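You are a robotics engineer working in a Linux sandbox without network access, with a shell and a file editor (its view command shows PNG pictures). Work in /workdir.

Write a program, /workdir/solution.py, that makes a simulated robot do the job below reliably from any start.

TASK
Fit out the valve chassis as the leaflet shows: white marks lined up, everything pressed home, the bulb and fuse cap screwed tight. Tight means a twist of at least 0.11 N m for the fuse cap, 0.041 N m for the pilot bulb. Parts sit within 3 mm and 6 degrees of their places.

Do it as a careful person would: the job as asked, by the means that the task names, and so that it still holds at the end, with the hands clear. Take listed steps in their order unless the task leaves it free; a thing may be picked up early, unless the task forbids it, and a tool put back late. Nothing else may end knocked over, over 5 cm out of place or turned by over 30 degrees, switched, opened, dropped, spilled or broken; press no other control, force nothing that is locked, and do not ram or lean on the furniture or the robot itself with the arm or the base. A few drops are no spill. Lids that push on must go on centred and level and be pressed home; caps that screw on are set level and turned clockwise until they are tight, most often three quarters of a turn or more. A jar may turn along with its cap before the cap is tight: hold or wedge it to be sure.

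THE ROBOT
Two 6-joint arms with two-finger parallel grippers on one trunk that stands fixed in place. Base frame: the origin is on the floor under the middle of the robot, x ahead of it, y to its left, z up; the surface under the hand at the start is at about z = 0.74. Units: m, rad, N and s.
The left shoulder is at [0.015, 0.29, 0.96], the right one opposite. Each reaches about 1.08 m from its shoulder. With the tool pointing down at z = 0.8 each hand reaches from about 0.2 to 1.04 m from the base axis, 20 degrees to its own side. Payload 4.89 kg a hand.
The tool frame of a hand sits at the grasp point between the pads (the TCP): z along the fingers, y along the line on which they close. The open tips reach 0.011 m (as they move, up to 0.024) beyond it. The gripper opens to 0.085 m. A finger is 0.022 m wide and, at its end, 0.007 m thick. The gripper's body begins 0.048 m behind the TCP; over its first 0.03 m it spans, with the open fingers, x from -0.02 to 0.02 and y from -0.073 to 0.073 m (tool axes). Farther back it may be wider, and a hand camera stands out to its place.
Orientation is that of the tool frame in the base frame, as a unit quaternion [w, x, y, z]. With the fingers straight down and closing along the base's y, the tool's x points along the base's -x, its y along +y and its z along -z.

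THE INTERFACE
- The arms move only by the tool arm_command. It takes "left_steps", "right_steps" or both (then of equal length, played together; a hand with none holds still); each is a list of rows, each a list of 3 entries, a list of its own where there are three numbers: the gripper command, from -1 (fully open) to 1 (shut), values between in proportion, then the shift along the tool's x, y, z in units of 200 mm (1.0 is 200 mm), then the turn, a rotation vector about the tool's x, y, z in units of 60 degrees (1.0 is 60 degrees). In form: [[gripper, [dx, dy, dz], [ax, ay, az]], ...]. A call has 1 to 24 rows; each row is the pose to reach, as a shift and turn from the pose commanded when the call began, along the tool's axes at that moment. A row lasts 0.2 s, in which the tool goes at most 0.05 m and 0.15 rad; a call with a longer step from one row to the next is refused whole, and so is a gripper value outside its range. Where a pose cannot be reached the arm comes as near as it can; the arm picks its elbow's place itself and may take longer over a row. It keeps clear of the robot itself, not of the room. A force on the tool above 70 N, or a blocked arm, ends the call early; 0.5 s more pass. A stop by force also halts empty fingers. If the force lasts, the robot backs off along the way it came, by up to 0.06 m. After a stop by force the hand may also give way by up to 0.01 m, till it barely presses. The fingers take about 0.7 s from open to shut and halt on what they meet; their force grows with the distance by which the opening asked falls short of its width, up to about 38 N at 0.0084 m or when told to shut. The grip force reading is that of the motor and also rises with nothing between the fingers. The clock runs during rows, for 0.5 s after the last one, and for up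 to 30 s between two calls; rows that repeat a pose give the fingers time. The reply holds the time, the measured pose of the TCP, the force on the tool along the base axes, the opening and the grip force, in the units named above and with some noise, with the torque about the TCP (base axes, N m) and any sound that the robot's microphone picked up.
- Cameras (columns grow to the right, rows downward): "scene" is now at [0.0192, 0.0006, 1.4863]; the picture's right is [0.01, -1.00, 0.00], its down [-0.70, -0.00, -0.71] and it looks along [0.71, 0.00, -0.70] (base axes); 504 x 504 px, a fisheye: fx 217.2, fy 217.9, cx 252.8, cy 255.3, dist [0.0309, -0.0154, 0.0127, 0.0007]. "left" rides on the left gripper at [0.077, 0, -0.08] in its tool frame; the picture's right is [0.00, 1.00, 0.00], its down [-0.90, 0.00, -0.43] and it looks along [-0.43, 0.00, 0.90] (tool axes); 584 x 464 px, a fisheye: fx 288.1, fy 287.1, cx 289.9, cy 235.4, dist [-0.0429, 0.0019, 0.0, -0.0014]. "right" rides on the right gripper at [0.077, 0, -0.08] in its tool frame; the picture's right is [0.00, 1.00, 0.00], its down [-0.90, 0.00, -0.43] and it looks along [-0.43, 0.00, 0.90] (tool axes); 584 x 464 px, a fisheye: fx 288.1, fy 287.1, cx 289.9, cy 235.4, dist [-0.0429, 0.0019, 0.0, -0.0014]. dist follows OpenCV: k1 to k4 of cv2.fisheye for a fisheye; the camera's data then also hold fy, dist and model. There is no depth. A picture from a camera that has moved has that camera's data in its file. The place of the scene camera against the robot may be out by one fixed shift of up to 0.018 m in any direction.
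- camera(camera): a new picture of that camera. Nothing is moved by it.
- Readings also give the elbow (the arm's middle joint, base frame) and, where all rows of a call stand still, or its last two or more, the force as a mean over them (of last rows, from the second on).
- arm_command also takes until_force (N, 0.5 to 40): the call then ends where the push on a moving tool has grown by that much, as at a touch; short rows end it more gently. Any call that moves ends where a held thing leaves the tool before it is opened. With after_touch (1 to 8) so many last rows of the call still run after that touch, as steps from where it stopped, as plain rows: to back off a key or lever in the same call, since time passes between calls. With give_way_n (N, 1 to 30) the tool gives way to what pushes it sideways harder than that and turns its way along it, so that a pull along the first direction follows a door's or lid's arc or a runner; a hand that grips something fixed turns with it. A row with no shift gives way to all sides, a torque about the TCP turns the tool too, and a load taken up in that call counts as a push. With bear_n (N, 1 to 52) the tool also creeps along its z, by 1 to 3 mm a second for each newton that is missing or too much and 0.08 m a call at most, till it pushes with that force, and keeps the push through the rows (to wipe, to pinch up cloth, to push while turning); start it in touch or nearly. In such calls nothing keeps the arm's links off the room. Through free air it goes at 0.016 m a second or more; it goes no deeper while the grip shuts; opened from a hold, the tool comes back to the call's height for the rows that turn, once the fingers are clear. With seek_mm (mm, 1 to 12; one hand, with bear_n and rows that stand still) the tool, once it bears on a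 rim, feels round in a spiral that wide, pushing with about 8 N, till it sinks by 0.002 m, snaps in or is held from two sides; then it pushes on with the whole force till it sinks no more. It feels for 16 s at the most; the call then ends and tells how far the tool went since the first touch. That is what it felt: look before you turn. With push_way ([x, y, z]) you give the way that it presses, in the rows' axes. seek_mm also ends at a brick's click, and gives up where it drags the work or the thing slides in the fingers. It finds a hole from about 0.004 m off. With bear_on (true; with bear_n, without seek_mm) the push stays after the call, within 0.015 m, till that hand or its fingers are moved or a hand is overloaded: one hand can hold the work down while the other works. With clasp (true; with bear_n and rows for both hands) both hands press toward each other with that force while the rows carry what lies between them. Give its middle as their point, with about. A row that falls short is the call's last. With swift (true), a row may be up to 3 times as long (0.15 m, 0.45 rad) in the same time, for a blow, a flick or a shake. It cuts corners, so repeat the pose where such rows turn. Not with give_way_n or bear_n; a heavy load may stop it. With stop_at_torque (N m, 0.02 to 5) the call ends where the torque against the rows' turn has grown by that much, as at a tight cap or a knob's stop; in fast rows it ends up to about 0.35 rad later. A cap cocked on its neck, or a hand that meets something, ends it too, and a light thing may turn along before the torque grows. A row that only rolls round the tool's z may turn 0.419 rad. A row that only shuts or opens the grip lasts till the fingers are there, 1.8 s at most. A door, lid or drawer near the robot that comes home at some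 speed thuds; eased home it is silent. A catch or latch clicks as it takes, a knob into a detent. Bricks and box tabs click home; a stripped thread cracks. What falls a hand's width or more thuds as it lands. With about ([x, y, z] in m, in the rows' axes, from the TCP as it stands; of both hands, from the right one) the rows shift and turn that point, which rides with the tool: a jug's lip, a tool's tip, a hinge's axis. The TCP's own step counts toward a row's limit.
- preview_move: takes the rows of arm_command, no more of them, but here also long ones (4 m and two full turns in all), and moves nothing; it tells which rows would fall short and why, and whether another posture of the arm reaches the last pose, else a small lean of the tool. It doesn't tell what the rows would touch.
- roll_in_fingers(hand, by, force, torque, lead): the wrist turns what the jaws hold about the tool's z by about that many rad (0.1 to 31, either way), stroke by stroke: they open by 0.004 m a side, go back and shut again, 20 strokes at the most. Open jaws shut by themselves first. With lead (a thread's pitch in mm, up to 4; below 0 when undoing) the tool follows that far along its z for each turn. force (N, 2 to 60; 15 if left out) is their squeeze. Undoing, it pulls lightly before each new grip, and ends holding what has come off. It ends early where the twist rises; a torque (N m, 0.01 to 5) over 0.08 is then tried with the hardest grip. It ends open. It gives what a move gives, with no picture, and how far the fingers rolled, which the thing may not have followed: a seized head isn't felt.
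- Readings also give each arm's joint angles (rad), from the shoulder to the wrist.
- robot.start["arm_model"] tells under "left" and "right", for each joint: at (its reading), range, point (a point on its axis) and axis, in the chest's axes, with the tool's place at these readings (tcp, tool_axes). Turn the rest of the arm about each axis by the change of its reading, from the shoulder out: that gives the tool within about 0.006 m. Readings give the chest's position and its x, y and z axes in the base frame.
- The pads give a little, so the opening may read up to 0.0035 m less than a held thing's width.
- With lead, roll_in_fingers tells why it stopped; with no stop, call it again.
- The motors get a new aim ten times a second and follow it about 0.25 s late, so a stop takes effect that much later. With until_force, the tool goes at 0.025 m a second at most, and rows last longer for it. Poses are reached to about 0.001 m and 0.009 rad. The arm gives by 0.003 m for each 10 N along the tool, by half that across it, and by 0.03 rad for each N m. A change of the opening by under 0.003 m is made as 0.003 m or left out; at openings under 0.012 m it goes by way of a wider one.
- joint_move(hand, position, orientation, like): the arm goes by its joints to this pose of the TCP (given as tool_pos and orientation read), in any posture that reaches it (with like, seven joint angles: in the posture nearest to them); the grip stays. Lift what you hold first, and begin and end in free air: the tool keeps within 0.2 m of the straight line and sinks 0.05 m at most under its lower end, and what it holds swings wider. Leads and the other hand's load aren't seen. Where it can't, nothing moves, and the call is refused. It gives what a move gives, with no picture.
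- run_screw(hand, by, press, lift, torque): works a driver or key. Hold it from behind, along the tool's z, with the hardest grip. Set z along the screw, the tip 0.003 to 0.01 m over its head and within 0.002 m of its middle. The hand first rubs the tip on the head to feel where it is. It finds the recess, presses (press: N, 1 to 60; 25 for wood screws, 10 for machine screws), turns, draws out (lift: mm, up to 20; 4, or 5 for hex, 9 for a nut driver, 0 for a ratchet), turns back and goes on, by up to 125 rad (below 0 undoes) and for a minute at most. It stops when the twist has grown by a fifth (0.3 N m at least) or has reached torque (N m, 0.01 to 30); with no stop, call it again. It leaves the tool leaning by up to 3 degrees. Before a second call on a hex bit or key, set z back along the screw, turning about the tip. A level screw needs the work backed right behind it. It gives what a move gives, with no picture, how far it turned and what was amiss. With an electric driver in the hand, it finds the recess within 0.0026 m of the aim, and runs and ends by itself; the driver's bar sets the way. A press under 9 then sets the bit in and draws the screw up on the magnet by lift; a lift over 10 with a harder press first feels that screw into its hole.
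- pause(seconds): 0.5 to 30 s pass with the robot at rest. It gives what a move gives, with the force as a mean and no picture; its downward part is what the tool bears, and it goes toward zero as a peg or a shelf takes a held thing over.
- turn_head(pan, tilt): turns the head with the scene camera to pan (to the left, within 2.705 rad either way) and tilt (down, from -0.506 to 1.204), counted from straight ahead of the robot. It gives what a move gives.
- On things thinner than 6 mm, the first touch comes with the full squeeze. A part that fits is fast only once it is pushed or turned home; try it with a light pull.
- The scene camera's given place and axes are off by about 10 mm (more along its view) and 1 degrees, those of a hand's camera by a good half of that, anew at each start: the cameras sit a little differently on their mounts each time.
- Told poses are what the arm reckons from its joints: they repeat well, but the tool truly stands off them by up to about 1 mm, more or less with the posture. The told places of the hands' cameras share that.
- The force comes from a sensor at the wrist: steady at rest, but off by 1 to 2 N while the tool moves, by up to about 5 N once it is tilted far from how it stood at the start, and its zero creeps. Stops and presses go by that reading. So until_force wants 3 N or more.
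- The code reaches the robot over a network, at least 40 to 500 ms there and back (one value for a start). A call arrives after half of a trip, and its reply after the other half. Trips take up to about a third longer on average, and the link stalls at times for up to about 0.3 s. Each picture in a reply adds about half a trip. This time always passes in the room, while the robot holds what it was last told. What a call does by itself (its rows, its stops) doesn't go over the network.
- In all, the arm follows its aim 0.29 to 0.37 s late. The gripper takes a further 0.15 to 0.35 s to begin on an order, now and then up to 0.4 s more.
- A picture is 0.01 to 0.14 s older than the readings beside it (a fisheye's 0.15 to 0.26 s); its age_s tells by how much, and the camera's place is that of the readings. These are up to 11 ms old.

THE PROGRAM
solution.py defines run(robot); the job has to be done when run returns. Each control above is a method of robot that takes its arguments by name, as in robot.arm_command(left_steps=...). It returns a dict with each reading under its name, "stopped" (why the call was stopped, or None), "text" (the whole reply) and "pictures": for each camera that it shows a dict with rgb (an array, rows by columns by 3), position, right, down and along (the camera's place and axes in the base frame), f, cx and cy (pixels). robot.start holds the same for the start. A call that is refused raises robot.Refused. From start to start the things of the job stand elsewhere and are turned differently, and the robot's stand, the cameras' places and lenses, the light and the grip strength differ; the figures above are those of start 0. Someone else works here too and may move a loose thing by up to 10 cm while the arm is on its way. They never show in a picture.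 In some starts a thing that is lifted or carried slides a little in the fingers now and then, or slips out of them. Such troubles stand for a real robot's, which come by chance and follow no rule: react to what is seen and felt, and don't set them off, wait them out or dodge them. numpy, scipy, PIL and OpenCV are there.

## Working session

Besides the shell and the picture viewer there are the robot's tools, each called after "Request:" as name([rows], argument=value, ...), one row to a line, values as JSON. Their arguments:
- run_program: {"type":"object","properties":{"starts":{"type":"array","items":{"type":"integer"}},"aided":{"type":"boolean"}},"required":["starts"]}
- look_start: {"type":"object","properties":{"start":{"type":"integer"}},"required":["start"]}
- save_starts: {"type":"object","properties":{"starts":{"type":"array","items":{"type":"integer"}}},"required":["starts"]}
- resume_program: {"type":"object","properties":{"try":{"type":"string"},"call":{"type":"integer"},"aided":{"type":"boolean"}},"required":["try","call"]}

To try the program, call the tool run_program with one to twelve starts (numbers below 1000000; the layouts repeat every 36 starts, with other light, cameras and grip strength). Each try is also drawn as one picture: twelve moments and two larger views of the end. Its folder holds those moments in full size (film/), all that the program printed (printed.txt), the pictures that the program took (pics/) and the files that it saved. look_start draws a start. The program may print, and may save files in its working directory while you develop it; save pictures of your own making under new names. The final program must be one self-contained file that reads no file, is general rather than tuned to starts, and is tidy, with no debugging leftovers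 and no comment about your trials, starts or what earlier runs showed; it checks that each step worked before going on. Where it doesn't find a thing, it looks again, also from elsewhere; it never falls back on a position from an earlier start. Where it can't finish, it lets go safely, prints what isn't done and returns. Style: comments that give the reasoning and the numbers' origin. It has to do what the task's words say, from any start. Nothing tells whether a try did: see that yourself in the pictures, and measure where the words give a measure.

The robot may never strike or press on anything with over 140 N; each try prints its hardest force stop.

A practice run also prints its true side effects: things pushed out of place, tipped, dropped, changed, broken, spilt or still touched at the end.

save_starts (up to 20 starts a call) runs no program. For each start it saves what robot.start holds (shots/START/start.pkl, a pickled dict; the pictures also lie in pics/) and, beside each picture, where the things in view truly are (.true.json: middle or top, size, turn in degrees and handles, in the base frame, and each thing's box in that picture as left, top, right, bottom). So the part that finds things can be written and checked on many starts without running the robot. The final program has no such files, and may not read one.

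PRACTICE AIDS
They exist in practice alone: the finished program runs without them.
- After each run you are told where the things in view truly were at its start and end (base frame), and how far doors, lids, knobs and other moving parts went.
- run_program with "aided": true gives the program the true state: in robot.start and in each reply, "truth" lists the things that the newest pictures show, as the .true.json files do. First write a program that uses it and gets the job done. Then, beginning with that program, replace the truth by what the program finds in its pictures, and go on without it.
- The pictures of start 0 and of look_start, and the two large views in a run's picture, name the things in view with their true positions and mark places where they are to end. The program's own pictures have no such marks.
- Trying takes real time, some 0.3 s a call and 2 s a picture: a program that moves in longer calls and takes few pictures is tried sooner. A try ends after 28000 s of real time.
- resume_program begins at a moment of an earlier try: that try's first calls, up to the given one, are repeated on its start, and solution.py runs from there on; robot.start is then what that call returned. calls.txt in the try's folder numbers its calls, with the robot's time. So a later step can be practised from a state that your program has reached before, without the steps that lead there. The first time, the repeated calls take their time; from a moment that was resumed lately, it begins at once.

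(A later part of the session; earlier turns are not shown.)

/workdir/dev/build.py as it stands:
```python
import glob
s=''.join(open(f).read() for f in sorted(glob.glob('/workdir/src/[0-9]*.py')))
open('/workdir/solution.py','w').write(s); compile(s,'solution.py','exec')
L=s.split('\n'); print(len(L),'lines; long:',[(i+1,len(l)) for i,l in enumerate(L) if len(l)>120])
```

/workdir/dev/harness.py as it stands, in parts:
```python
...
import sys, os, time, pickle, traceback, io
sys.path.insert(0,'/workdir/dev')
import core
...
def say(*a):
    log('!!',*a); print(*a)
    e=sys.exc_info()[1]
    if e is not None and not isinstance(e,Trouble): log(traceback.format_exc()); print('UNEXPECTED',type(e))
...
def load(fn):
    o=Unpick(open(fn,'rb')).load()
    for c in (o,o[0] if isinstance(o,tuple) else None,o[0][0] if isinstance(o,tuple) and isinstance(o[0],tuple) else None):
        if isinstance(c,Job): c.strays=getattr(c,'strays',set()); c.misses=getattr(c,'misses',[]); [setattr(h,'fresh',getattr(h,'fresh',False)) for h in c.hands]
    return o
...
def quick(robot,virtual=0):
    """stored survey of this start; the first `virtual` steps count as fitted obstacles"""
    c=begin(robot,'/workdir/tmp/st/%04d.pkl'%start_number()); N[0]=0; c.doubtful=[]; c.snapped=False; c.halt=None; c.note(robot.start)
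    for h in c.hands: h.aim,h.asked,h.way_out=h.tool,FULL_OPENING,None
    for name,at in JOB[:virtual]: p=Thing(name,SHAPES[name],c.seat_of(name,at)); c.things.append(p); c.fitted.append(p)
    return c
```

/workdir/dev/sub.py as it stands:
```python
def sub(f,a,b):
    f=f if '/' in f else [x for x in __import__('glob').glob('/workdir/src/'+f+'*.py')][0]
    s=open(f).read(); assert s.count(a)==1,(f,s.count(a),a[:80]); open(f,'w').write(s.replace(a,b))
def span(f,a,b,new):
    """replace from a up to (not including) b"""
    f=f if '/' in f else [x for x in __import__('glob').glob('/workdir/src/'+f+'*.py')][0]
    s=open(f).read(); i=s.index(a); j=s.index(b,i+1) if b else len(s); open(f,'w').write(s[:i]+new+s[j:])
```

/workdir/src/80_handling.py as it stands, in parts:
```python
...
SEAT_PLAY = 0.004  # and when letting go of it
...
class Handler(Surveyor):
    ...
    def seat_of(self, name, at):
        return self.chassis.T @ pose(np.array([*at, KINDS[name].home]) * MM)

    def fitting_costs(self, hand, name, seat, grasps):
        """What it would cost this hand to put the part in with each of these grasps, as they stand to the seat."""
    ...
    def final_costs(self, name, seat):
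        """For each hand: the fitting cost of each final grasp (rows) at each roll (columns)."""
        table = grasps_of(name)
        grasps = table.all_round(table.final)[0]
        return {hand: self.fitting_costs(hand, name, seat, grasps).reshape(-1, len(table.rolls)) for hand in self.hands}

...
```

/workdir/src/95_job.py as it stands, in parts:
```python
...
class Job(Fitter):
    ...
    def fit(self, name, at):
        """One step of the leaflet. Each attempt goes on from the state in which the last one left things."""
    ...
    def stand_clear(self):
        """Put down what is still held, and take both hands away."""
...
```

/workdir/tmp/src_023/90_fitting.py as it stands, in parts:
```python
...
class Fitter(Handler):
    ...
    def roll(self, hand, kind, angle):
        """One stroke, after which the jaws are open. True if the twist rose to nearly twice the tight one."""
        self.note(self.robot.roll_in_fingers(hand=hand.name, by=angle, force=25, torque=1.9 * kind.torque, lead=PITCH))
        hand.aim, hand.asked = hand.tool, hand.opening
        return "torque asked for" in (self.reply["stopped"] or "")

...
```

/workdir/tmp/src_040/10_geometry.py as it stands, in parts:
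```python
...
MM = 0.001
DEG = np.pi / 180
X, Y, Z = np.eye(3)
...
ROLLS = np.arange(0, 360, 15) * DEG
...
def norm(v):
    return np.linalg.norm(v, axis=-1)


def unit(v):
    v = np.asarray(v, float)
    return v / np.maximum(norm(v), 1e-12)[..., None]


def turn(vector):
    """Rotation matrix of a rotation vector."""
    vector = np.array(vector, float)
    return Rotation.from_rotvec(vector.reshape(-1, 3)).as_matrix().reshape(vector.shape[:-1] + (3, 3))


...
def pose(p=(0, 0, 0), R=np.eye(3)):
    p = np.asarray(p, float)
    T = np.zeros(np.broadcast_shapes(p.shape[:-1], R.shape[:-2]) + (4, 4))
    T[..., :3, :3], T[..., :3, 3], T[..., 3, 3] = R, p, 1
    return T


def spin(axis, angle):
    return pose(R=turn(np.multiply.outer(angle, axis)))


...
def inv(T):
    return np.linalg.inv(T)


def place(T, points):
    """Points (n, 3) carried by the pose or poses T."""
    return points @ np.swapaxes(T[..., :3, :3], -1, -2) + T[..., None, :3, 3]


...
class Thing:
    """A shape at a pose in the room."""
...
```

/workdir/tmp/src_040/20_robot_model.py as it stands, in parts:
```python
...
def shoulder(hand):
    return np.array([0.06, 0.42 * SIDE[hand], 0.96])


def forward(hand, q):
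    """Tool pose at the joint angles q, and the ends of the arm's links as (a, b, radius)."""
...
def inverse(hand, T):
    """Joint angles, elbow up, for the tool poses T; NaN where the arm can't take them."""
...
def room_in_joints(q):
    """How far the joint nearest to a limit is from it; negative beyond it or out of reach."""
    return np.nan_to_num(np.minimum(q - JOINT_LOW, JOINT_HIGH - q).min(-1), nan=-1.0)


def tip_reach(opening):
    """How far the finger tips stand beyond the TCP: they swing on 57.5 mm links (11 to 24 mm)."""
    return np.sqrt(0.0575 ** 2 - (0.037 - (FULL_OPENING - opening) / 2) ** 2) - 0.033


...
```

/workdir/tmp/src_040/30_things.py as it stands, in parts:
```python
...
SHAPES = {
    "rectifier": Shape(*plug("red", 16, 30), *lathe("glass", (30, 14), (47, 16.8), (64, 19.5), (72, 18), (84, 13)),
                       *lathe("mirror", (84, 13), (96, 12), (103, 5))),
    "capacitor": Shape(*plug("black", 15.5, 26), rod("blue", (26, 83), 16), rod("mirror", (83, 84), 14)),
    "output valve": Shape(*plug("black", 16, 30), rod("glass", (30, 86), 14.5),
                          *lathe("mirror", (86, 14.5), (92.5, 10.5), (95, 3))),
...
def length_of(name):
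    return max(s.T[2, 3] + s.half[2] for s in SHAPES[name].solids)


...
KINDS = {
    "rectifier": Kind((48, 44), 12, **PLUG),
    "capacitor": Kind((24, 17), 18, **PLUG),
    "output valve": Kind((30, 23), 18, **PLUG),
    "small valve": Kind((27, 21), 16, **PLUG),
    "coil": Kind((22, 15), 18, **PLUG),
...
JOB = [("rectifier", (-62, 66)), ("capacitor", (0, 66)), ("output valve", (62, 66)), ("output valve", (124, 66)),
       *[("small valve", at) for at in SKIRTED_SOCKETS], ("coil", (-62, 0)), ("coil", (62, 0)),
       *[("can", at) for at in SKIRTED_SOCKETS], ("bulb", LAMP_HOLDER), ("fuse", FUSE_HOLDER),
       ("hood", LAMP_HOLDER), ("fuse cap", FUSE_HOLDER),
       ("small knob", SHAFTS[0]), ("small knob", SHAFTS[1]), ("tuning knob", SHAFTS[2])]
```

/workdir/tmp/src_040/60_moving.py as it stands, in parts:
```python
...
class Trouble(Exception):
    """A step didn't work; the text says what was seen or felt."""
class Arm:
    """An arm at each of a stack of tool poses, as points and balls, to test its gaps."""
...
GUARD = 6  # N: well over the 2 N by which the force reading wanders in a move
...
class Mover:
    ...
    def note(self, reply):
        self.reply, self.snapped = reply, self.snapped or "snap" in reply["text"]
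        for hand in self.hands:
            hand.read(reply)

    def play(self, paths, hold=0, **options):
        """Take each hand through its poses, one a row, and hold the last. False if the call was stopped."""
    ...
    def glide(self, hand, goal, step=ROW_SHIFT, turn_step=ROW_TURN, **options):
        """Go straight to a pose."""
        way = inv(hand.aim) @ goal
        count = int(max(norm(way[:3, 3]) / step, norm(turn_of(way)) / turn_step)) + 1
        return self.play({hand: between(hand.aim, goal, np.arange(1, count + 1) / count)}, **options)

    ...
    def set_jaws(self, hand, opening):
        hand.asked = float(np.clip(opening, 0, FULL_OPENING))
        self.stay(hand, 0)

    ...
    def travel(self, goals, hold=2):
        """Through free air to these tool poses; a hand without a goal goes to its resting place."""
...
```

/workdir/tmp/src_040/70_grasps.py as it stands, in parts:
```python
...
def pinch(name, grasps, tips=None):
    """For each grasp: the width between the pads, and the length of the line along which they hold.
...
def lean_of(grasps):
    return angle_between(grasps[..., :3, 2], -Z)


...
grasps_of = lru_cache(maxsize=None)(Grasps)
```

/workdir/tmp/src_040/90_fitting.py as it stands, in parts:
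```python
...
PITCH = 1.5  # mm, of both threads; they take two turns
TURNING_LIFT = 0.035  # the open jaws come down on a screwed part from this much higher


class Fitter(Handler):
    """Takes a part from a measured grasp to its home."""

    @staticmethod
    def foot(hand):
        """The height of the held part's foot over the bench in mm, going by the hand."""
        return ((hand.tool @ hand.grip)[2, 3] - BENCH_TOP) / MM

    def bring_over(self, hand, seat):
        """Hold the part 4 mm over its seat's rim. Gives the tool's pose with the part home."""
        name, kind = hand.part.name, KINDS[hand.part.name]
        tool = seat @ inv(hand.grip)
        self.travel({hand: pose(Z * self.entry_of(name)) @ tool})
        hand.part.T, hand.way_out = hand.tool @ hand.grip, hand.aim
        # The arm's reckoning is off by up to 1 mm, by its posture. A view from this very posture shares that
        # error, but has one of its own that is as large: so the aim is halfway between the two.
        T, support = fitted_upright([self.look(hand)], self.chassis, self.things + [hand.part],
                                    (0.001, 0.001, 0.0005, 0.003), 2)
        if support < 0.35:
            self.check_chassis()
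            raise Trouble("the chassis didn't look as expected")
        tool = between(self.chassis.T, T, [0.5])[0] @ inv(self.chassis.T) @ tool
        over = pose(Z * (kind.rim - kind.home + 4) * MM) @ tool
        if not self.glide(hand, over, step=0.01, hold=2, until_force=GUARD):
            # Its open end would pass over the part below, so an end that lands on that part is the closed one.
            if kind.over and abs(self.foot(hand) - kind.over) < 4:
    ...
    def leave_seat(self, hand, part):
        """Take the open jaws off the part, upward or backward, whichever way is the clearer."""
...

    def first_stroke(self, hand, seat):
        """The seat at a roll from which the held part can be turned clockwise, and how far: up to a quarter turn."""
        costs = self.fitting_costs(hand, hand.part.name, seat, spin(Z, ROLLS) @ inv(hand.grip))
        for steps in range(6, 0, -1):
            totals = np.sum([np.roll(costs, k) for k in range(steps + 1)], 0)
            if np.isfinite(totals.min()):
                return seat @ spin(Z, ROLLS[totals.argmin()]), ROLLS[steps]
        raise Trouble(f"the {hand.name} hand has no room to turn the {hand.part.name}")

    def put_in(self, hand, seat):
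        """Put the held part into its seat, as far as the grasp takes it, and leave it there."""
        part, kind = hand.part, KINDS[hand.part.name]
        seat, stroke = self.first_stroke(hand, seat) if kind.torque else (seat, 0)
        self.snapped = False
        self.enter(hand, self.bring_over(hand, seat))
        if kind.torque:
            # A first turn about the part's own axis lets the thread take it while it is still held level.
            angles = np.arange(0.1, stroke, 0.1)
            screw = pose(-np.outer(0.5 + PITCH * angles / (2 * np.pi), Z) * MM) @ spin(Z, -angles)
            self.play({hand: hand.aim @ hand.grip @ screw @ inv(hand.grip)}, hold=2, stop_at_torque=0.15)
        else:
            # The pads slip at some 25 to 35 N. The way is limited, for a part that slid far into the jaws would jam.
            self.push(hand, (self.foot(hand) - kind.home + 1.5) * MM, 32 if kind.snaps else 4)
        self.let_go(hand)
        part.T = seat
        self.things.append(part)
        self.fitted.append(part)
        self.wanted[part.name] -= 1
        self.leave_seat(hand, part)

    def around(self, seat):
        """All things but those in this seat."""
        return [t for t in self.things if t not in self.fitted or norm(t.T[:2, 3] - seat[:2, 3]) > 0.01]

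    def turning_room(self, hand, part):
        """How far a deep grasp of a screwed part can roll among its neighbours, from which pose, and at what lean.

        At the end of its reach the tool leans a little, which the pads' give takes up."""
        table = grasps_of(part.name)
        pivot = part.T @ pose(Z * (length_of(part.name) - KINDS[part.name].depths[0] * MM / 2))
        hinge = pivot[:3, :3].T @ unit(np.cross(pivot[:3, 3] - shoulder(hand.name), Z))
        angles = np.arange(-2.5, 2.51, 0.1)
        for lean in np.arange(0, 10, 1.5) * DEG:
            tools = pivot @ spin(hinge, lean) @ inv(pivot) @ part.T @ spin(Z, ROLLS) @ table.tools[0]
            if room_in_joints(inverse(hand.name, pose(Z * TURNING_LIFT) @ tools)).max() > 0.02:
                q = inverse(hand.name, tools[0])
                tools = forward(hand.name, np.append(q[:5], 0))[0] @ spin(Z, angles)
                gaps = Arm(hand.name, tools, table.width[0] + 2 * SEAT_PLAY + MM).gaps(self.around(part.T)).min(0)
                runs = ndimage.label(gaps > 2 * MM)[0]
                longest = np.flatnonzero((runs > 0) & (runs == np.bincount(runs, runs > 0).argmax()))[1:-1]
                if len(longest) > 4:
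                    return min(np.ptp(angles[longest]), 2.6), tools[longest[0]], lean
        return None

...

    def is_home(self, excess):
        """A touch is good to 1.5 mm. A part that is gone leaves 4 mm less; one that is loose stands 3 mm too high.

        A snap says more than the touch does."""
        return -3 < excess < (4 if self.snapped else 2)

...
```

View /workdir/tmp/a.png

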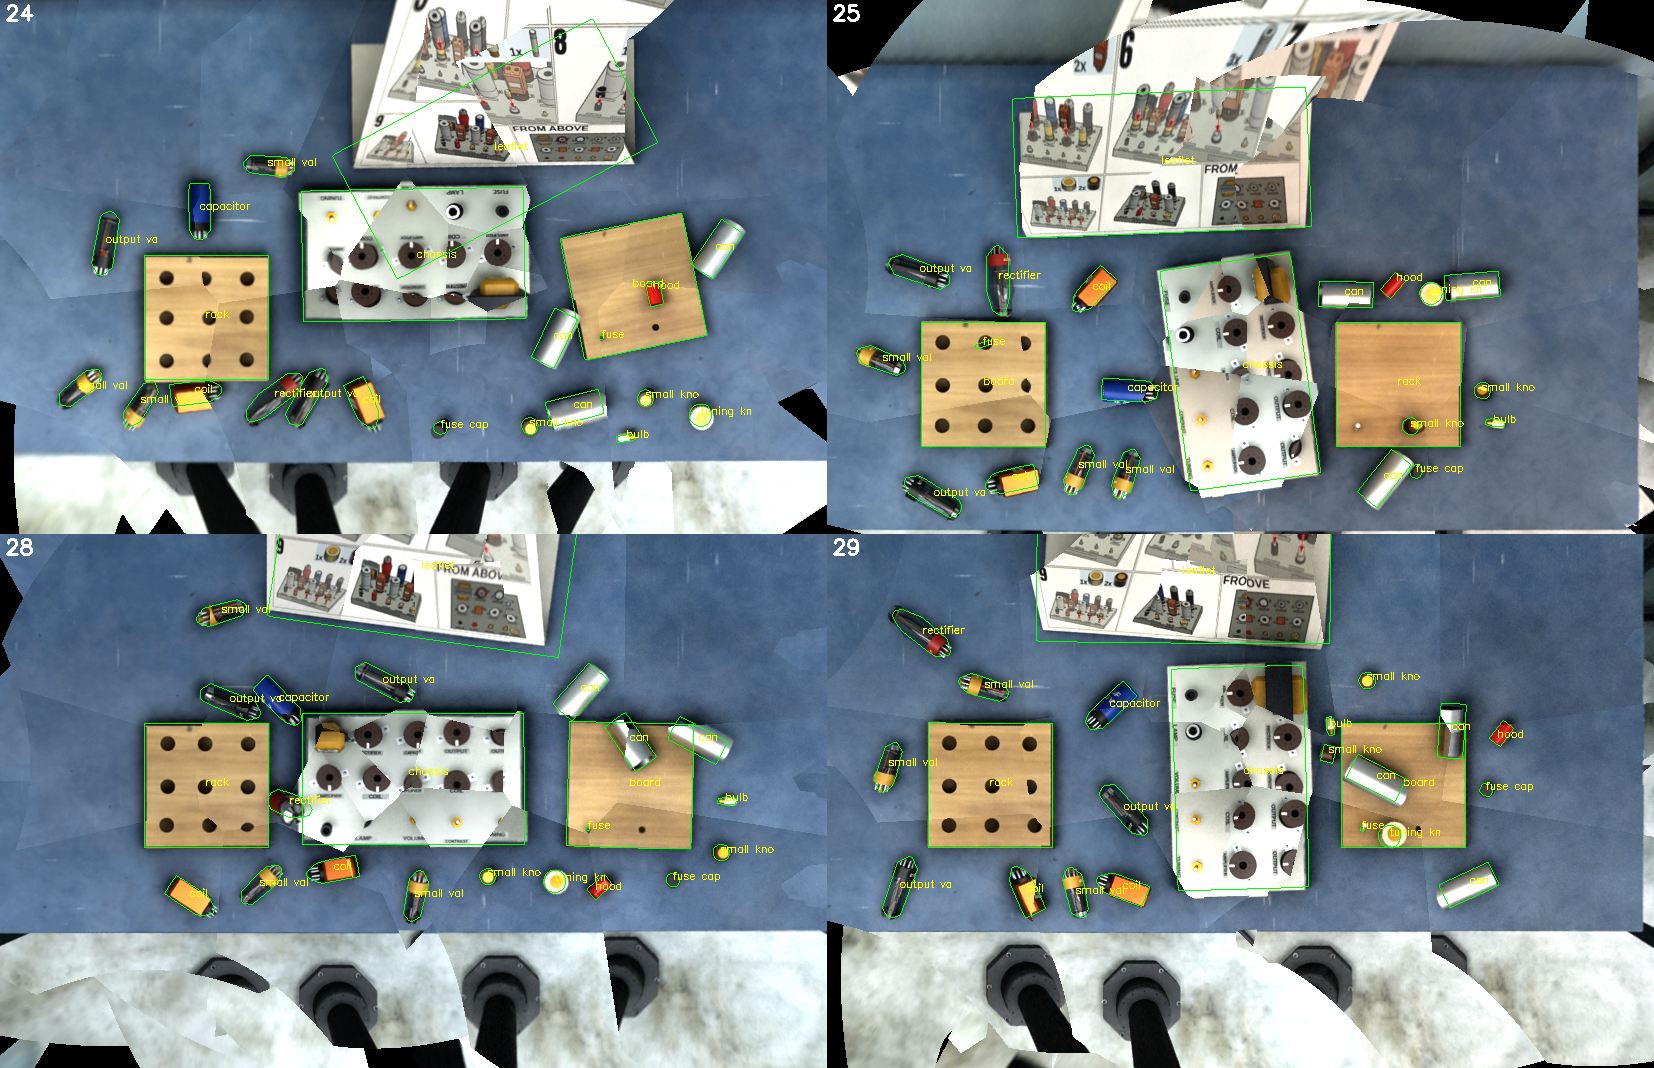

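```bash
cd /workdir; export OMP_NUM_THREADS=1 OPENBLAS_NUM_THREADS=1
python3 - <<'E'
import sys; sys.path.insert(0,'/workdir/dev')
from sub import *
sub('90','''TURNING_LIFT = 0.035  # the open jaws come down on a screwed part from this much higher

''','''TURNING_LIFT = 0.035  # the open jaws come down on a screwed part from this much higher
ROLLING_LEAN = 9.5 * DEG  # a tool that leans less can turn a part by rolling: the pads' give takes up the lean


class Stroke(NamedTuple):
    """The tool's poses, 0.1 rad apart, through one clockwise stroke on a screwed part."""
    tools: np.ndarray
    lean: float

    @property
    def angle(self):
        return 0.1 * (len(self.tools) - 1)


def along_thread(angles):
    """A screwed part's poses in its own frame, as it is turned clockwise by these angles."""
    return pose(-np.outer(PITCH * MM * angles / (2 * np.pi), Z)) @ spin(Z, -angles)


def longest_swing(costs):
    """From costs by roll (last axis): where the longest clockwise swing begins, and its angle, up to a quarter turn."""
    for steps in range(6, 0, -1):
        totals = np.sum([np.roll(costs, k, -1) for k in range(steps + 1)], 0)
        if np.isfinite(totals.min()):
            return np.unravel_index(totals.argmin(), totals.shape), ROLLS[steps]
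    return None

''')
span('90','    def first_stroke(self, hand, seat):','    def put_in(','''    def first_stroke(self, hand, seat):
        """The seat at a roll from which the held part can be turned clockwise, and how far."""
        swing = longest_swing(self.fitting_costs(hand, hand.part.name, seat, spin(Z, ROLLS) @ inv(hand.grip)))
        if swing is None:
            raise Trouble(f"the {hand.name} hand has no room to turn the {hand.part.name}")
        return seat @ spin(Z, ROLLS[swing[0]]), swing[1]

''')
sub('90','''            angles = np.arange(0.1, stroke, 0.1)
            screw = pose(-np.outer(0.5 + PITCH * angles / (2 * np.pi), Z) * MM) @ spin(Z, -angles)
''','''            screw = pose(-Z * 0.5 * MM) @ along_thread(np.arange(0.1, stroke, 0.1))
''')
span('90','    def turning_room(self, hand, part):','    def is_home(','''    def rolled_stroke(self, hand, part):
        """The longest stroke that the wrist alone can make with a deep grasp among the part's neighbours, or None."""
        table = grasps_of(part.name)
        pivot = part.T @ pose(Z * (length_of(part.name) - KINDS[part.name].depths[0] * MM / 2))
        hinge = pivot[:3, :3].T @ unit(np.cross(pivot[:3, 3] - shoulder(hand.name), Z))
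        for lean in np.arange(0, ROLLING_LEAN, 1.5 * DEG):
            tools = pivot @ spin(hinge, lean) @ inv(pivot) @ part.T @ spin(Z, ROLLS) @ table.tools[0]
            if room_in_joints(inverse(hand.name, pose(Z * TURNING_LIFT) @ tools)).max() > 0.02:
                q = inverse(hand.name, tools[0])
                tools = forward(hand.name, np.append(q[:5], 0))[0] @ spin(Z, np.arange(-2.5, 2.51, 0.1))
                gaps = Arm(hand.name, tools, table.width[0] + 2 * SEAT_PLAY + MM).gaps(self.around(part.T)).min(0)
                runs = ndimage.label(gaps > 2 * MM)[0]
                longest = np.flatnonzero((runs > 0) & (runs == np.bincount(runs, runs > 0).argmax()))[1:-1]
                if len(longest) > 4:
                    return Stroke(tools[longest[:27]], lean)
        return None

    def swung_stroke(self, hand, part):
        """Beyond the reach of an upright tool: a stroke in which a leaning grasp swings round the part's axis."""
        table = grasps_of(part.name)
        swing = longest_swing(self.final_costs(part.name, part.T)[hand])
        if swing is None:
            return None
        (row, roll), angle = swing
        grasp = table.tools[table.final][row]
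        return Stroke(part.T @ spin(Z, ROLLS[roll]) @ along_thread(np.arange(0, angle, 0.1)) @ grasp, lean_of(grasp))

    def straddle(self, part):
        """Bring open jaws down round a screwed part. Gives the hand and its stroke."""
        strokes = {hand: self.rolled_stroke(hand, part) or self.swung_stroke(hand, part) for hand in self.hands}
        # Other things being equal, the hand that has just set it on: its reckoning of that place is proven.
        hand = min(filter(strokes.get, strokes), default=None,
                   key=lambda hand: strokes[hand].lean / DEG + norm(hand.tool[:3, 3] - part.middle))
        if hand is None:
            raise Trouble(f"no hand has room to turn the {part.name}")
        start = strokes[hand].tools[0]
        hand.asked = grasps_of(part.name).width[0] + 2 * SEAT_PLAY + MM
        self.travel({hand: pose(Z * TURNING_LIFT) @ start})
        hand.way_out = hand.aim
        if not self.glide(hand, start, step=0.005, hold=2, until_force=GUARD):
            raise Trouble(f"the fingers met something on their way down to the {part.name}")
        return hand, strokes[hand]

    def tighten(self, hand, stroke, torque):
        """Grip, make one stroke and open again. True if that torque has stopped the stroke."""
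        if stroke.lean < ROLLING_LEAN:
            self.note(self.robot.roll_in_fingers(hand=hand.name, by=stroke.angle, force=25, lead=PITCH, torque=torque))
            hand.aim, hand.asked = hand.tool, hand.opening
            return "torque asked for" in (self.reply["stopped"] or "")
        opening = hand.asked
        self.set_jaws(hand, 0)
        stopped = not self.play({hand: stroke.tools}, hold=2, stop_at_torque=torque) and "torque" in self.halt
        self.set_jaws(hand, opening)
        return stopped

    def screw_tight(self, part):
        """Stroke by stroke, each from the same pose, until nearly twice the tight twist has stopped two in a row."""
        hand, stroke = self.straddle(part)
        stops = 0
        for _ in range(int(6 * np.pi / stroke.angle) + 4):
            stops = stops + 1 if self.tighten(hand, stroke, 1.9 * KINDS[part.name].torque) else 0
            if stops == 2:
                return self.leave_seat(hand, part)
            if not self.glide(hand, stroke.tools[0], hold=2):
                raise Trouble("stopped between two strokes: " + self.halt)
        raise Trouble(f"the {part.name} doesn't get tight")

    def unscrew(self, part):
        """Turn a part that has gone on cocked back by more than its whole thread."""
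        hand, stroke = self.straddle(part)
        opening = hand.asked
        for _ in range(int(4.5 * np.pi / stroke.angle) + 1):
            self.play({hand: stroke.tools}, hold=2)
            self.set_jaws(hand, 0)
            self.play({hand: stroke.tools[::-1]}, hold=2)
            self.set_jaws(hand, opening)
        self.leave_seat(hand, part)

''')
E
grep -h -A12 "# straddle" runs/039_start75/log.txt | cut -c1-330 | head -40; grep -rh "torque" runs/03[479]*/log.txt | grep STOP | grep -v "roll\|'by'" | cut -c1-300 | head -5
cat > tmp/t29.py <<'E'
import sys,glob; sys.path.insert(0,'/workdir/dev')
from harness import *
for s in sys.argv[1:]:
    c=load('tmp/st/00%s.pkl'%s); c.things=c.things[:5]
    for name,at in JOB[:16]:
        p=Thing(name,SHAPES[name],c.seat_of(name,at))
        if KINDS[name].torque:
            f=c.final_costs(name,p.T); print(s,name,'finals',[round(v.min(),1) for v in f.values()])
        c.things.append(p); c.fitted.append(p)
        if KINDS[name].torque:
            for h in c.hands:
                for st in (c.rolled_stroke(h,p),c.swung_stroke(h,p)):
                    print('  ',h.name,st and (round(st.lean/DEG,1),round(st.angle,1),room_in_joints(inverse(h.name,st.tools)).min().round(2), (p.T[2,3]+length_of(name)-place(st.tools[0],Z[None]*tip_reach(0.02))[0,2]).round(4)))
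E
python3 tmp/t29.py 29 28
```

```text
# straddle bulb[747.8, 90.4, 800.8] -> (right 1.8 <[747.8, 90.4, 824.8] z[-0.0, 0.0, -1.0]>) cpu 0.2
924 t1580.4 3   r p[748.0, 90.2, 825.1] F[0.3, -0.4, 0.5] M[0.02, 0.06, -0.01] w20.3 g0
925 t1588.8 0 {'hand': 'right', 'by': 1.8000000000000016, 'force': 25, 'lead': 1.5, 'torque': 0.0779}  r p[747.7, 90.1, 824.5] F[0.6, 0.0, 0.4] M[-0.02, 0.08, -0.02] w18.5 g0 ['fingers rolled: 1.798', 'strokes: 2']
926 t1591.0 8   r p[747.5, 90.5, 824.5] F[0.3, 0.1, 0.6] M[-0.03, 0.04, -0.02] w18.5 g0
927 t1592.3 3   r p[748.5, 90.8, 825.5] F[-0.1, 0.1, -0.1] M[-0.04, -0.01, -0.02] w18.5 g0
928 t1600.6 0 {'hand': 'right', 'by': 1.8000000000000016, 'force': 25, 'lead': 1.5, 'torque': 0.0779}  r p[747.3, 90.3, 825.3] F[0.3, -0.2, 0.2] M[0.01, 0.05, -0.01] w18.5 g0 ['fingers rolled: 1.798', 'strokes: 2']
929 t1602.9 8   r p[747.2, 90.3, 825.2] F[0.5, -0.6, 0.5] M[0.06, 0.07, -0.01] w18.5 g0
930 t1604.2 3   r p[748.5, 90.6, 825.2] F[-0.1, -0.2, 0.4] M[0.0, -0.01, -0.02] w18.5 g0
931 t1612.2 0 {'hand': 'right', 'by': 1.8000000000000016, 'force': 25, 'lead': 1.5, 'torque': 0.0779}  r p[747.2, 89.9, 824.6] F[0.4, 0.2, 0.5] M[-0.04, 0.06, -0.02] w18.5 g0 ['fingers rolled: 1.798', 'strokes: 2']
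932 t1614.5 8   r p[747.3, 89.9, 824.8] F[0.2, -0.2, 0.0] M[0.01, 0.03, -0.01] w18.5 g0
933 t1615.8 3   r p[748.3, 91.3, 824.7] F[0.3, 0.1, -0.3] M[-0.04, 0.05, -0.02] w18.5 g0
934 t1623.7 0 {'hand': 'right', 'by': 1.8000000000000016, 'force': 25, 'lead': 1.5, 'torque': 0.0779}  r p[748.0, 90.5, 824.3] F[0.1, 0.2, 0.2] M[-0.06, 0.02, 0.0] w18.5 g0 ['fingers rolled: 1.798', 'strokes: 2']
935 t1626.0 8   r p[748.3, 90.8, 824.8] F[0.4, -0.2, 0.2] M[0.0, 0.06, -0.01] w18.5 g0
--
# straddle fuse cap[807.8, 90.2, 804.0] -> (left 1.7 <[807.8, 90.2, 826.8] z[-0.0, -0.0, -1.0]>) cpu 0.1
1088 t1915.2 3   l p[807.3, 89.7, 827.0] F[-0.7, -0.6, 1.1] M[0.12, -0.07, 0.02] w28.0 g0
1089 t1923.2 0 {'hand': 'left', 'by': 1.700000000000002, 'force': 25, 'lead': 1.5, 'torque': 0.209}  l p[807.3, 90.2, 826.7] F[-0.3, -0.4, 0.8] M[0.1, -0.03, 0.0] w29.7 g0 ['fingers rolled: 1.693', 'strokes: 2']
1090 t1925.3 7   l p[807.5, 90.1, 826.9] F[0.0, -0.8, 0.2] M[0.19, 0.0, 0.0] w29.7 g0
1091 t1926.5 3   l p[807.5, 90.2, 827.0] F[0.0, -0.5, 0.7] M[0.13, 0.02, 0.03] w29.7 g0
1092 t1934.5 0 {'hand': 'left', 'by': 1.700000000000002, 'force': 25, 'lead': 1.5, 'torque': 0.209}  l p[807.5, 90.2, 826.7] F[-0.3, -0.6, 0.9] M[0.14, -0.04, 0.0] w29.7 g0 ['fingers rolled: 1.693', 'strokes: 2']
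1093 t1936.6 7   l p[807.3, 90.3, 826.8] F[-0.3, -0.8, 0.8] M[0.15, -0.04, 0.03] w29.7 g0
1094 t1937.9 3   l p[807.3, 90.2, 826.8] F[-0.5, -0.8, 0.8] M[0.16, -0.07, 0.02] w29.7 g0
1095 t1946.1 0 {'hand': 'left', 'by': 1.700000000000002, 'force': 25, 'lead': 1.5, 'torque': 0.209}  l p[807.6, 90.2, 826.4] F[-0.2, -0.8, 0.9] M[0.14, -0.01, 0.04] w29.0 g0 ['fingers rolled: 1.693', 'strokes: 2']
1096 t1948.2 7   l p[807.7, 90.2, 826.4] F[-0.1, -0.5, 0.6] M[0.09, -0.01, 0.02] w29.0 g0
1097 t1949.5 3   l p[807.7, 90.2, 827.4] F[0.4, -0.4, 0.1] M[0.1, 0.06, 0.01] w29.0 g0
1098 t1957.8 0 {'hand': 'left', 'by': 1.700000000000002, 'force': 25, 'lead': 1.5, 'torque': 0.209}  l p[807.5, 90.3, 827.0] F[0.0, -1.1, 0.2] M[0.19, 0.03, 0.02] w28.7 g0 ['fingers rolled: 1.693', 'strokes: 2']
1099 t1959.8 7   l p[807.4, 90.3, 827.1] F[-0.5, -0.6, 0.2] M[0.13, -0.05, 0.0] w28.7 g0
818 t1596.8 9 {'stop_at_torque': 0.15}  r p[736.5, 106.1, 819.2] F[-0.6, 0.1, 2.4] M[0.26, -0.12, 0.23] w12.0 g45 STOP stopped in row 9 (right hand): the torque grew by the amount asked; the commanded pose is now the measured one
872 t1670.1 9 {'stop_at_torque': 0.15}  r p[815.0, 31.4, 822.5] F[1.5, 0.1, 0.5] M[0.25, 0.05, 0.11] w11.5 g32 STOP stopped in row 9 (right hand): the torque grew by the amount asked; the commanded pose is now the measured one
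29 bulb finals [np.float64(0.1), np.float64(0.3)]
   left (np.float64(4.5), 2.6, np.float64(0.1), np.float64(0.0138))
   left (np.float64(10.0), 1.5, np.float64(0.12), np.float64(0.0108))
   right None
   right (np.float64(20.0), 0.5, np.float64(0.09), np.float64(0.0137))
29 fuse cap finals [np.float64(7.2), np.float64(17.3)]
   left None
   left (np.float64(30.0), 1.3, np.float64(0.18), np.float64(0.0066))
   right None
   right None
28 bulb finals [np.float64(0.1), np.float64(0.1)]
   left (np.float64(0.0), 1.8, np.float64(0.81), np.float64(0.0138))
   left (np.float64(0.0), 1.5, np.float64(0.81), np.float64(0.0108))
   right (np.float64(1.5), 1.9, np.float64(0.14), np.float64(0.0138))
   right (np.float64(10.0), 1.5, np.float64(0.27), np.float64(0.0108))
28 fuse cap finals [np.float64(0.1), np.float64(1.9)]
   left (np.float64(0.0), 1.7, np.float64(0.81), np.float64(0.012))
   left (np.float64(0.0), 1.5, np.float64(0.81), np.float64(0.012))
   right (np.float64(9.0), 2.2, np.float64(0.09), np.float64(0.0119))
   right (np.float64(20.0), 1.5, np.float64(0.22), np.float64(0.0118))
```

```bash
cd /workdir; export OMP_NUM_THREADS=1 OPENBLAS_NUM_THREADS=1; cat > tmp/t29b.py <<'E'
import sys,glob; sys.path.insert(0,'/workdir/dev')
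from harness import *
c=load('tmp/st/0029.pkl'); c.things=c.things[:5]
for name,at in JOB[:16]:
    p=Thing(name,SHAPES[name],c.seat_of(name,at)); c.things.append(p); c.fitted.append(p)
t=grasps_of(name); f=c.final_costs(name,p.T)[c.hands[0]]
for g,row in zip(t.tools[t.final],f):
    if np.isfinite(row).any(): print(round(lean_of(g)/DEG),round((length_of(name)-place(g,Z[None]*tip_reach(0.02))[0,2])/MM,1),pinch(name,g)[1],[(i,round(x,2)) for i,x in enumerate(row.tolist()) if np.isfinite(x)])
E
python3 tmp/t29b.py
cat > solution.py <<'E'
import sys; sys.path.insert(0,'/workdir/dev')
from harness import *
def run(robot):
    c=quick(robot,virtual=13)
    p=Thing('hood',SHAPES['hood'],c.seat_of(*JOB[14])); c.things.append(p)
    try:
        for i in (13,15): c.fit(*JOB[i])
    except Trouble as e: say('STOPPED',e)
    c.stand_clear()
E
```

```text
20 11.8 0.011 [(21, 7.36), (22, 7.75)]
20 11.8 0.011 [(21, 7.3), (22, 7.3), (23, 7.49)]
20 8.8 0.008 [(21, 7.39), (22, 7.78)]
20 8.8 0.008 [(21, 7.33), (22, 7.33), (23, 7.45)]
20 6.8 0.006 [(21, 7.64), (22, 8.03)]
20 6.8 0.006 [(21, 7.58), (22, 7.58), (23, 7.66)]
30 11.6 0.011 [(19, 16.26), (20, 16.26), (21, 16.27), (22, 16.7)]
30 11.6 0.011 [(19, 16.2), (20, 16.2), (21, 16.21), (22, 16.22), (23, 16.22)]
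30 8.6 0.008 [(19, 16.29), (20, 16.29), (21, 16.3), (22, 16.73)]
30 8.6 0.008 [(19, 16.23), (20, 16.23), (21, 16.24), (22, 16.25), (23, 16.24)]
30 6.6 0.006 [(0, 17.54), (19, 16.54), (20, 16.54), (21, 16.55), (22, 16.98)]
30 6.6 0.006 [(0, 17.45), (19, 16.48), (20, 16.48), (21, 16.49), (22, 16.49), (23, 16.49)]
40 11.3 0.012 [(19, 28.71), (20, 28.73), (21, 28.74), (22, 29.3)]
40 11.3 0.012 [(19, 28.66), (20, 28.67), (21, 28.69), (22, 28.75), (23, 28.7)]
40 8.3 0.009000000000000001 [(19, 28.71), (20, 28.73), (21, 28.74), (22, 29.24)]
40 8.3 0.009000000000000001 [(19, 28.66), (20, 28.67), (21, 28.69), (22, 28.69), (23, 28.68)]
40 6.3 0.007 [(19, 28.83), (20, 28.85), (21, 28.86), (22, 29.36)]
40 6.3 0.007 [(19, 28.77), (20, 28.79), (21, 28.8), (22, 28.8), (23, 28.79)]
```

Request:
run_program(starts=[29], aided=true)

```text
start 29: the program ran to its end; ended at 2385 s after 1173 calls; force stops 0; side effects: none; picture: runs/042_start29/film.png
truly, at the start (base frame, m): valve chassis middle [0.834, -0.035, 0.787], turned -178.0 degrees; long fuse middle [0.757, -0.218, 0.76], turned -90.0 degrees; rectifier valve middle [1.05, 0.443, 0.758], turned 157.0 degrees; smoothing capacitor middle [0.938, 0.162, 0.756], turned -136.0 degrees; output valve middle [0.785, 0.139, 0.755], turned 128.0 degrees; output valve middle [0.67, 0.476, 0.755], turned -114.0 degrees; small valve middle [0.969, 0.35, 0.754], turned -24.0 degrees; small valve middle [0.85, 0.493, 0.754], turned 66.0 degrees; small valve middle [0.662, 0.211, 0.754], turned -85.0 degrees; coil module middle [0.665, 0.288, 0.756], turned 24.0 degrees; coil module middle [0.669, 0.143, 0.756], turned 70.0 degrees; screening can middle [0.904, -0.352, 0.775], turned -3.0 degrees; screening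 can middle [0.833, -0.239, 0.775], turned -125.0 degrees; screening can middle [0.673, -0.378, 0.759], turned 114.0 degrees; pilot bulb middle [0.912, -0.169, 0.746], turned -172.0 degrees; fuse cap middle [0.816, -0.404, 0.75], turned 48.0 degrees
truly, at the end (base frame, m): valve chassis middle [0.834, -0.035, 0.787], turned -178.0 degrees; long fuse middle [0.96, 0.035, 0.796], turned -44.0 degrees; rectifier valve middle [1.05, 0.443, 0.758], turned 157.0 degrees; smoothing capacitor middle [0.938, 0.162, 0.756], turned -136.0 degrees; output valve middle [0.785, 0.139, 0.755], turned 128.0 degrees; output valve middle [0.67, 0.476, 0.755], turned -114.0 degrees; small valve middle [0.969, 0.35, 0.754], turned -24.0 degrees; small valve middle [0.85, 0.493, 0.754], turned 66.0 degrees; small valve middle [0.662, 0.211, 0.754], turned -85.0 degrees; coil module middle [0.665, 0.288, 0.756], turned 24.0 degrees; coil module middle [0.669, 0.143, 0.756], turned 70.0 degrees; screening can middle [0.904, -0.357, 0.774], turned -91.0 degrees; screening can middle [0.856, -0.25, 0.775], turned -27.0 degrees; screening can middle [0.673, -0.378, 0.759], turned 114.0 degrees; pilot bulb middle [0.912, -0.169, 0.746], turned -172.0 degrees; fuse cap middle [0.96, 0.035, 0.804], turned -78.0 degrees
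fuse cap: the right hand has no room to turn the fuse cap
fuse cap: the right hand has no room to turn the fuse cap
fuse cap: the right hand has no room to turn the fuse cap
fuse cap: the right hand has no room to turn the fuse cap
fuse cap: the right hand has no room to turn the fuse cap
fuse cap: the right hand has no room to turn the fuse cap
fuse cap: the right hand has no room to turn the fuse cap
fuse cap: the right hand has no room to turn the fuse cap
fuse cap: no grasp of the fuse cap will do to put it in
fuse cap: no grasp of the fuse cap will do to put it in
fuse cap: no grasp of the fuse cap will do to put it in
fuse cap: no grasp of the fuse cap will do to put it in
fuse cap: no grasp of the fuse cap will do to put it in
fuse cap: no grasp of the fuse cap will do to put it in
fuse cap: no grasp of the fuse cap will do to put it in
fuse cap: no grasp of the fuse cap will do to put it in
fuse cap: the fuse cap didn't find its way in
fuse cap: the fuse cap didn't find its way in
fuse cap: the fuse cap doesn't get tight
```

```bash
cd /workdir; python3 dev/build.py; grep -n "^#\|^!!" runs/042_start29/log.txt | cut -c1-190 | awk 'NR<400' | grep -v "grip_in\|hole_con\|refresh\|located\|foot" | head -150
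```

```text
2762 lines; long: []
1:## FIT fuse (-128, -66) t 0 N 0
2:# plan_pick fuse[757.6, -218.2, 759.9] -> (1.63 left <[-5.2, 5.2, 46.2] z[0.242, -0.242, -0.94]> 0.024) cpu 0.3
3:# plan_pick fuse[757.6, -218.2, 759.9] -> (1.63 left <[-5.2, 5.2, 46.2] z[0.242, -0.242, -0.94]> 0.024) cpu 0.3
7:# plan_pick fuse[757.6, -218.2, 759.9] -> (1.52 left <[0.0, 7.3, 46.2] z[-0.0, -0.342, -0.94]> 0.024) cpu 0.2
17:# pick_up fuse[756.7, -218.3, 759.9] -> left cpu 1.4
18:# make_ready left -> (left 3.93) cpu 0.0
21:# fitted_upright chassis[834.0, -35.1, 787.2] -> (<[834.3, -35.4, 740.2] z[0.0, 0.0, 1.0]> 0.755) cpu 0.1
24:# bring_over left -> <[955.0, 39.5, 825.7] z[0.249, -0.234, -0.94]> cpu 0.5
30:# enter left -> None cpu 0.0
35:# push left -> None cpu 0.0
38:# put_in left -> None cpu 0.6
44:# press_top fuse[960.0, 34.7, 796.0] -> -0.12 cpu 0.4
45:## FIT fuse cap (-128, -66) t 52.4 N 26
46:# plan_pick fuse cap[816.3, -404.3, 750.5] -> (18.1 right <[-10.3, -2.8, 35.5] z[0.483, 0.129, -0.866]> 0.038) cpu 0.3
47:# plan_pick fuse cap[816.3, -404.3, 750.5] -> (18.1 right <[-10.3, -2.8, 35.5] z[0.483, 0.129, -0.866]> 0.038) cpu 0.2
51:# plan_pick fuse cap[816.2, -403.9, 750.5] -> (18 right <[-0.0, -10.7, 35.5] z[0.0, 0.5, -0.866]> 0.038) cpu 0.2
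63:# pick_up fuse cap[816.2, -403.9, 750.4] -> right cpu 1.1
77:# make_ready right -> (right 1.57) cpu 3.0
78:# put_in TROUBLE the right hand has no room to turn the fuse cap
79:!! fuse cap: the right hand has no room to turn the fuse cap
89:# make_ready right -> (right 1.57) cpu 2.1
90:# put_in TROUBLE the right hand has no room to turn the fuse cap
91:!! fuse cap: the right hand has no room to turn the fuse cap
101:# make_ready right -> (right 1.57) cpu 1.8
102:# put_in TROUBLE the right hand has no room to turn the fuse cap
103:!! fuse cap: the right hand has no room to turn the fuse cap
113:# make_ready right -> (right 1.57) cpu 2.0
114:# put_in TROUBLE the right hand has no room to turn the fuse cap
115:!! fuse cap: the right hand has no room to turn the fuse cap
123:# lay_down right -> None cpu 0.3
128:# found fuse cap[772.7, -494.9, 750.5]
130:# look_over  -> None cpu 1.3
131:# plan_pick fuse cap[772.7, -494.9, 750.5] -> (18 right <[5.3, -9.2, 35.5] z[-0.25, 0.433, -0.866]> 0.038) cpu 0.2
132:# plan_pick fuse cap[772.7, -494.9, 750.5] -> (18 right <[5.3, -9.2, 35.5] z[-0.25, 0.433, -0.866]> 0.038) cpu 0.2
136:# plan_pick fuse cap[773.0, -494.7, 750.5] -> (18 right <[2.8, -10.3, 35.5] z[-0.129, 0.483, -0.866]> 0.038) cpu 0.2
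148:# pick_up fuse cap[772.5, -494.8, 750.5] -> right cpu 0.8
163:# make_ready right -> (right 1.31) cpu 2.8
164:# put_in TROUBLE the right hand has no room to turn the fuse cap
165:!! fuse cap: the right hand has no room to turn the fuse cap
175:# make_ready right -> (right 1.31) cpu 1.9
176:# put_in TROUBLE the right hand has no room to turn the fuse cap
177:!! fuse cap: the right hand has no room to turn the fuse cap
187:# make_ready right -> (right 1.31) cpu 2.0
188:# put_in TROUBLE the right hand has no room to turn the fuse cap
189:!! fuse cap: the right hand has no room to turn the fuse cap
199:# make_ready right -> (right 1.31) cpu 1.9
200:# put_in TROUBLE the right hand has no room to turn the fuse cap
201:!! fuse cap: the right hand has no room to turn the fuse cap
208:# lay_down right -> None cpu 0.2
213:# found fuse cap[808.2, -491.9, 750.3]
215:# look_over  -> None cpu 0.7
216:# plan_pick fuse cap[808.2, -491.9, 750.3] -> (17.9 right <[-10.7, 0.0, 35.5] z[0.5, -0.0, -0.866]> 0.038) cpu 0.2
217:# plan_pick fuse cap[808.2, -491.9, 750.3] -> (17.9 right <[-10.7, 0.0, 35.5] z[0.5, -0.0, -0.866]> 0.038) cpu 0.2
221:# plan_pick fuse cap[808.7, -491.9, 750.3] -> (17.9 right <[-10.7, 0.0, 35.5] z[0.5, -0.0, -0.866]> 0.038) cpu 0.2
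233:# pick_up fuse cap[808.5, -492.0, 750.3] -> right cpu 0.7
254:# hand_over right -> left cpu 0.4
271:# hand_over left -> right cpu 0.4
289:# hand_over right -> left cpu 0.5
306:# hand_over left -> right cpu 0.3
324:# hand_over right -> left cpu 0.7
341:# hand_over left -> right cpu 0.2
342:# make_ready TROUBLE no grasp of the fuse cap will do to put it in
343:!! fuse cap: no grasp of the fuse cap will do to put it in
360:# hand_over right -> left cpu 0.8
377:# hand_over left -> right cpu 0.3
394:# hand_over right -> left cpu 0.3
412:# hand_over left -> right cpu 0.2
430:# hand_over right -> left cpu 1.2
447:# hand_over left -> right cpu 0.3
448:# make_ready TROUBLE no grasp of the fuse cap will do to put it in
449:!! fuse cap: no grasp of the fuse cap will do to put it in
468:# hand_over right -> left cpu 0.7
486:# hand_over left -> right cpu 0.4
503:# hand_over right -> left cpu 0.6
521:# hand_over left -> right cpu 0.3
540:# hand_over right -> left cpu 0.3
558:# hand_over left -> right cpu 0.2
559:# make_ready TROUBLE no grasp of the fuse cap will do to put it in
560:!! fuse cap: no grasp of the fuse cap will do to put it in
578:# hand_over right -> left cpu 1.4
595:# hand_over left -> right cpu 0.3
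612:# hand_over right -> left cpu 0.6
629:# hand_over left -> right cpu 0.4
647:# hand_over right -> left cpu 0.4
665:# hand_over left -> right cpu 0.4
666:# make_ready TROUBLE no grasp of the fuse cap will do to put it in
667:!! fuse cap: no grasp of the fuse cap will do to put it in
674:# lay_down right -> None cpu 0.2
679:# found fuse cap[786.3, -464.9, 750.0]
681:# look_over  -> None cpu 1.4
682:# plan_pick fuse cap[786.3, -464.9, 750.0] -> (9.07 right <[-20.3, 0.0, -3.0] z[1.0, -0.0, -0.0]> 0.038) cpu 0.1
683:# plan_pick fuse cap[786.3, -464.9, 750.0] -> (9.07 right <[-20.3, 0.0, -3.0] z[1.0, -0.0, -0.0]> 0.038) cpu 0.1
687:# plan_pick fuse cap[787.1, -465.6, 750.0] -> (9.06 right <[-20.3, 0.0, -3.0] z[1.0, -0.0, -0.0]> 0.038) cpu 0.1
699:# pick_up fuse cap[786.6, -464.9, 750.0] -> right cpu 1.0
721:# hand_over right -> left cpu 1.0
739:# hand_over left -> right cpu 0.2
758:# hand_over right -> left cpu 0.7
775:# hand_over left -> right cpu 0.3
792:# hand_over right -> left cpu 0.4
809:# hand_over left -> right cpu 0.3
810:# make_ready TROUBLE no grasp of the fuse cap will do to put it in
811:!! fuse cap: no grasp of the fuse cap will do to put it in
830:# hand_over right -> left cpu 0.4
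847:# hand_over left -> right cpu 0.3
866:# hand_over right -> left cpu 0.3
883:# hand_over left -> right cpu 0.2
902:# hand_over right -> left cpu 0.3
919:# hand_over left -> right cpu 0.3
920:# make_ready TROUBLE no grasp of the fuse cap will do to put it in
921:!! fuse cap: no grasp of the fuse cap will do to put it in
938:# hand_over right -> left cpu 0.2
956:# hand_over left -> right cpu 0.3
973:# hand_over right -> left cpu 0.3
990:# hand_over left -> right cpu 0.2
1008:# hand_over right -> left cpu 0.3
1025:# hand_over left -> right cpu 0.4
1026:# make_ready TROUBLE no grasp of the fuse cap will do to put it in
1027:!! fuse cap: no grasp of the fuse cap will do to put it in
1045:# hand_over right -> left cpu 0.4
1065:# hand_over left -> right cpu 0.4
1084:# hand_over right -> left cpu 0.5
1101:# hand_over left -> right cpu 0.3
1119:# hand_over right -> left cpu 0.6
1136:# hand_over left -> right cpu 0.2
1137:# make_ready TROUBLE no grasp of the fuse cap will do to put it in
1138:!! fuse cap: no grasp of the fuse cap will do to put it in
1145:# lay_down right -> None cpu 0.1
1150:# found fuse cap[768.2, -517.6, 750.0]
1152:# look_over  -> None cpu 1.3
1153:# plan_pick fuse cap[768.2, -517.6, 750.0] -> (9.08 right <[-20.3, 0.0, -3.0] z[1.0, -0.0, -0.0]> 0.038) cpu 0.1
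1154:# plan_pick fuse cap[768.2, -517.6, 750.0] -> (9.08 right <[-20.3, 0.0, -3.0] z[1.0, -0.0, -0.0]> 0.038) cpu 0.1
1158:# plan_pick fuse cap[769.3, -517.6, 750.0] -> (9.04 right <[-20.3, 0.0, -3.0] z[1.0, -0.0, -0.0]> 0.038) cpu 0.1
1170:# pick_up fuse cap[768.8, -517.4, 750.0] -> right cpu 0.6
1192:# hand_over right -> left cpu 0.7
1203:# make_ready right -> (left 2.88) cpu 5.1
1207:# fitted_upright chassis[834.0, -35.1, 787.2] -> (<[834.2, -34.9, 740.1] z[0.0, 0.0, 1.0]> 0.863) cpu 0.1
1210:# bring_over left -> <[953.3, 36.4, 830.9] z[0.296, -0.072, -0.952]> cpu 0.7
1267:# enter TROUBLE the fuse cap didn't find its way in
1268:# put_in TROUBLE the fuse cap didn't find its way in
1269:!! fuse cap: the fuse cap didn't find its way in
1284:# make_ready left -> (left 2.88) cpu 2.4
1288:# fitted_upright chassis[834.0, -35.1, 787.2] -> (<[834.2, -34.9, 740.1] z[0.0, 0.0, 1.0]> 0.864) cpu 0.1
1291:# bring_over left -> <[952.9, 36.5, 830.7] z[0.302, -0.073, -0.95]> cpu 0.4
1348:# enter TROUBLE the fuse cap didn't find its way in
1349:# put_in TROUBLE the fuse cap didn't find its way in
1350:!! fuse cap: the fuse cap didn't find its way in
1366:# make_ready left -> (left 2.88) cpu 2.5
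1370:# fitted_upright chassis[834.0, -35.1, 787.2] -> (<[834.2, -34.9, 740.1] z[0.0, 0.0, 1.0]> 0.892) cpu 0.1
1373:# bring_over left -> <[953.2, 36.2, 830.3] z[0.301, -0.073, -0.951]> cpu 0.3
1382:# enter left -> None cpu 0.0
```

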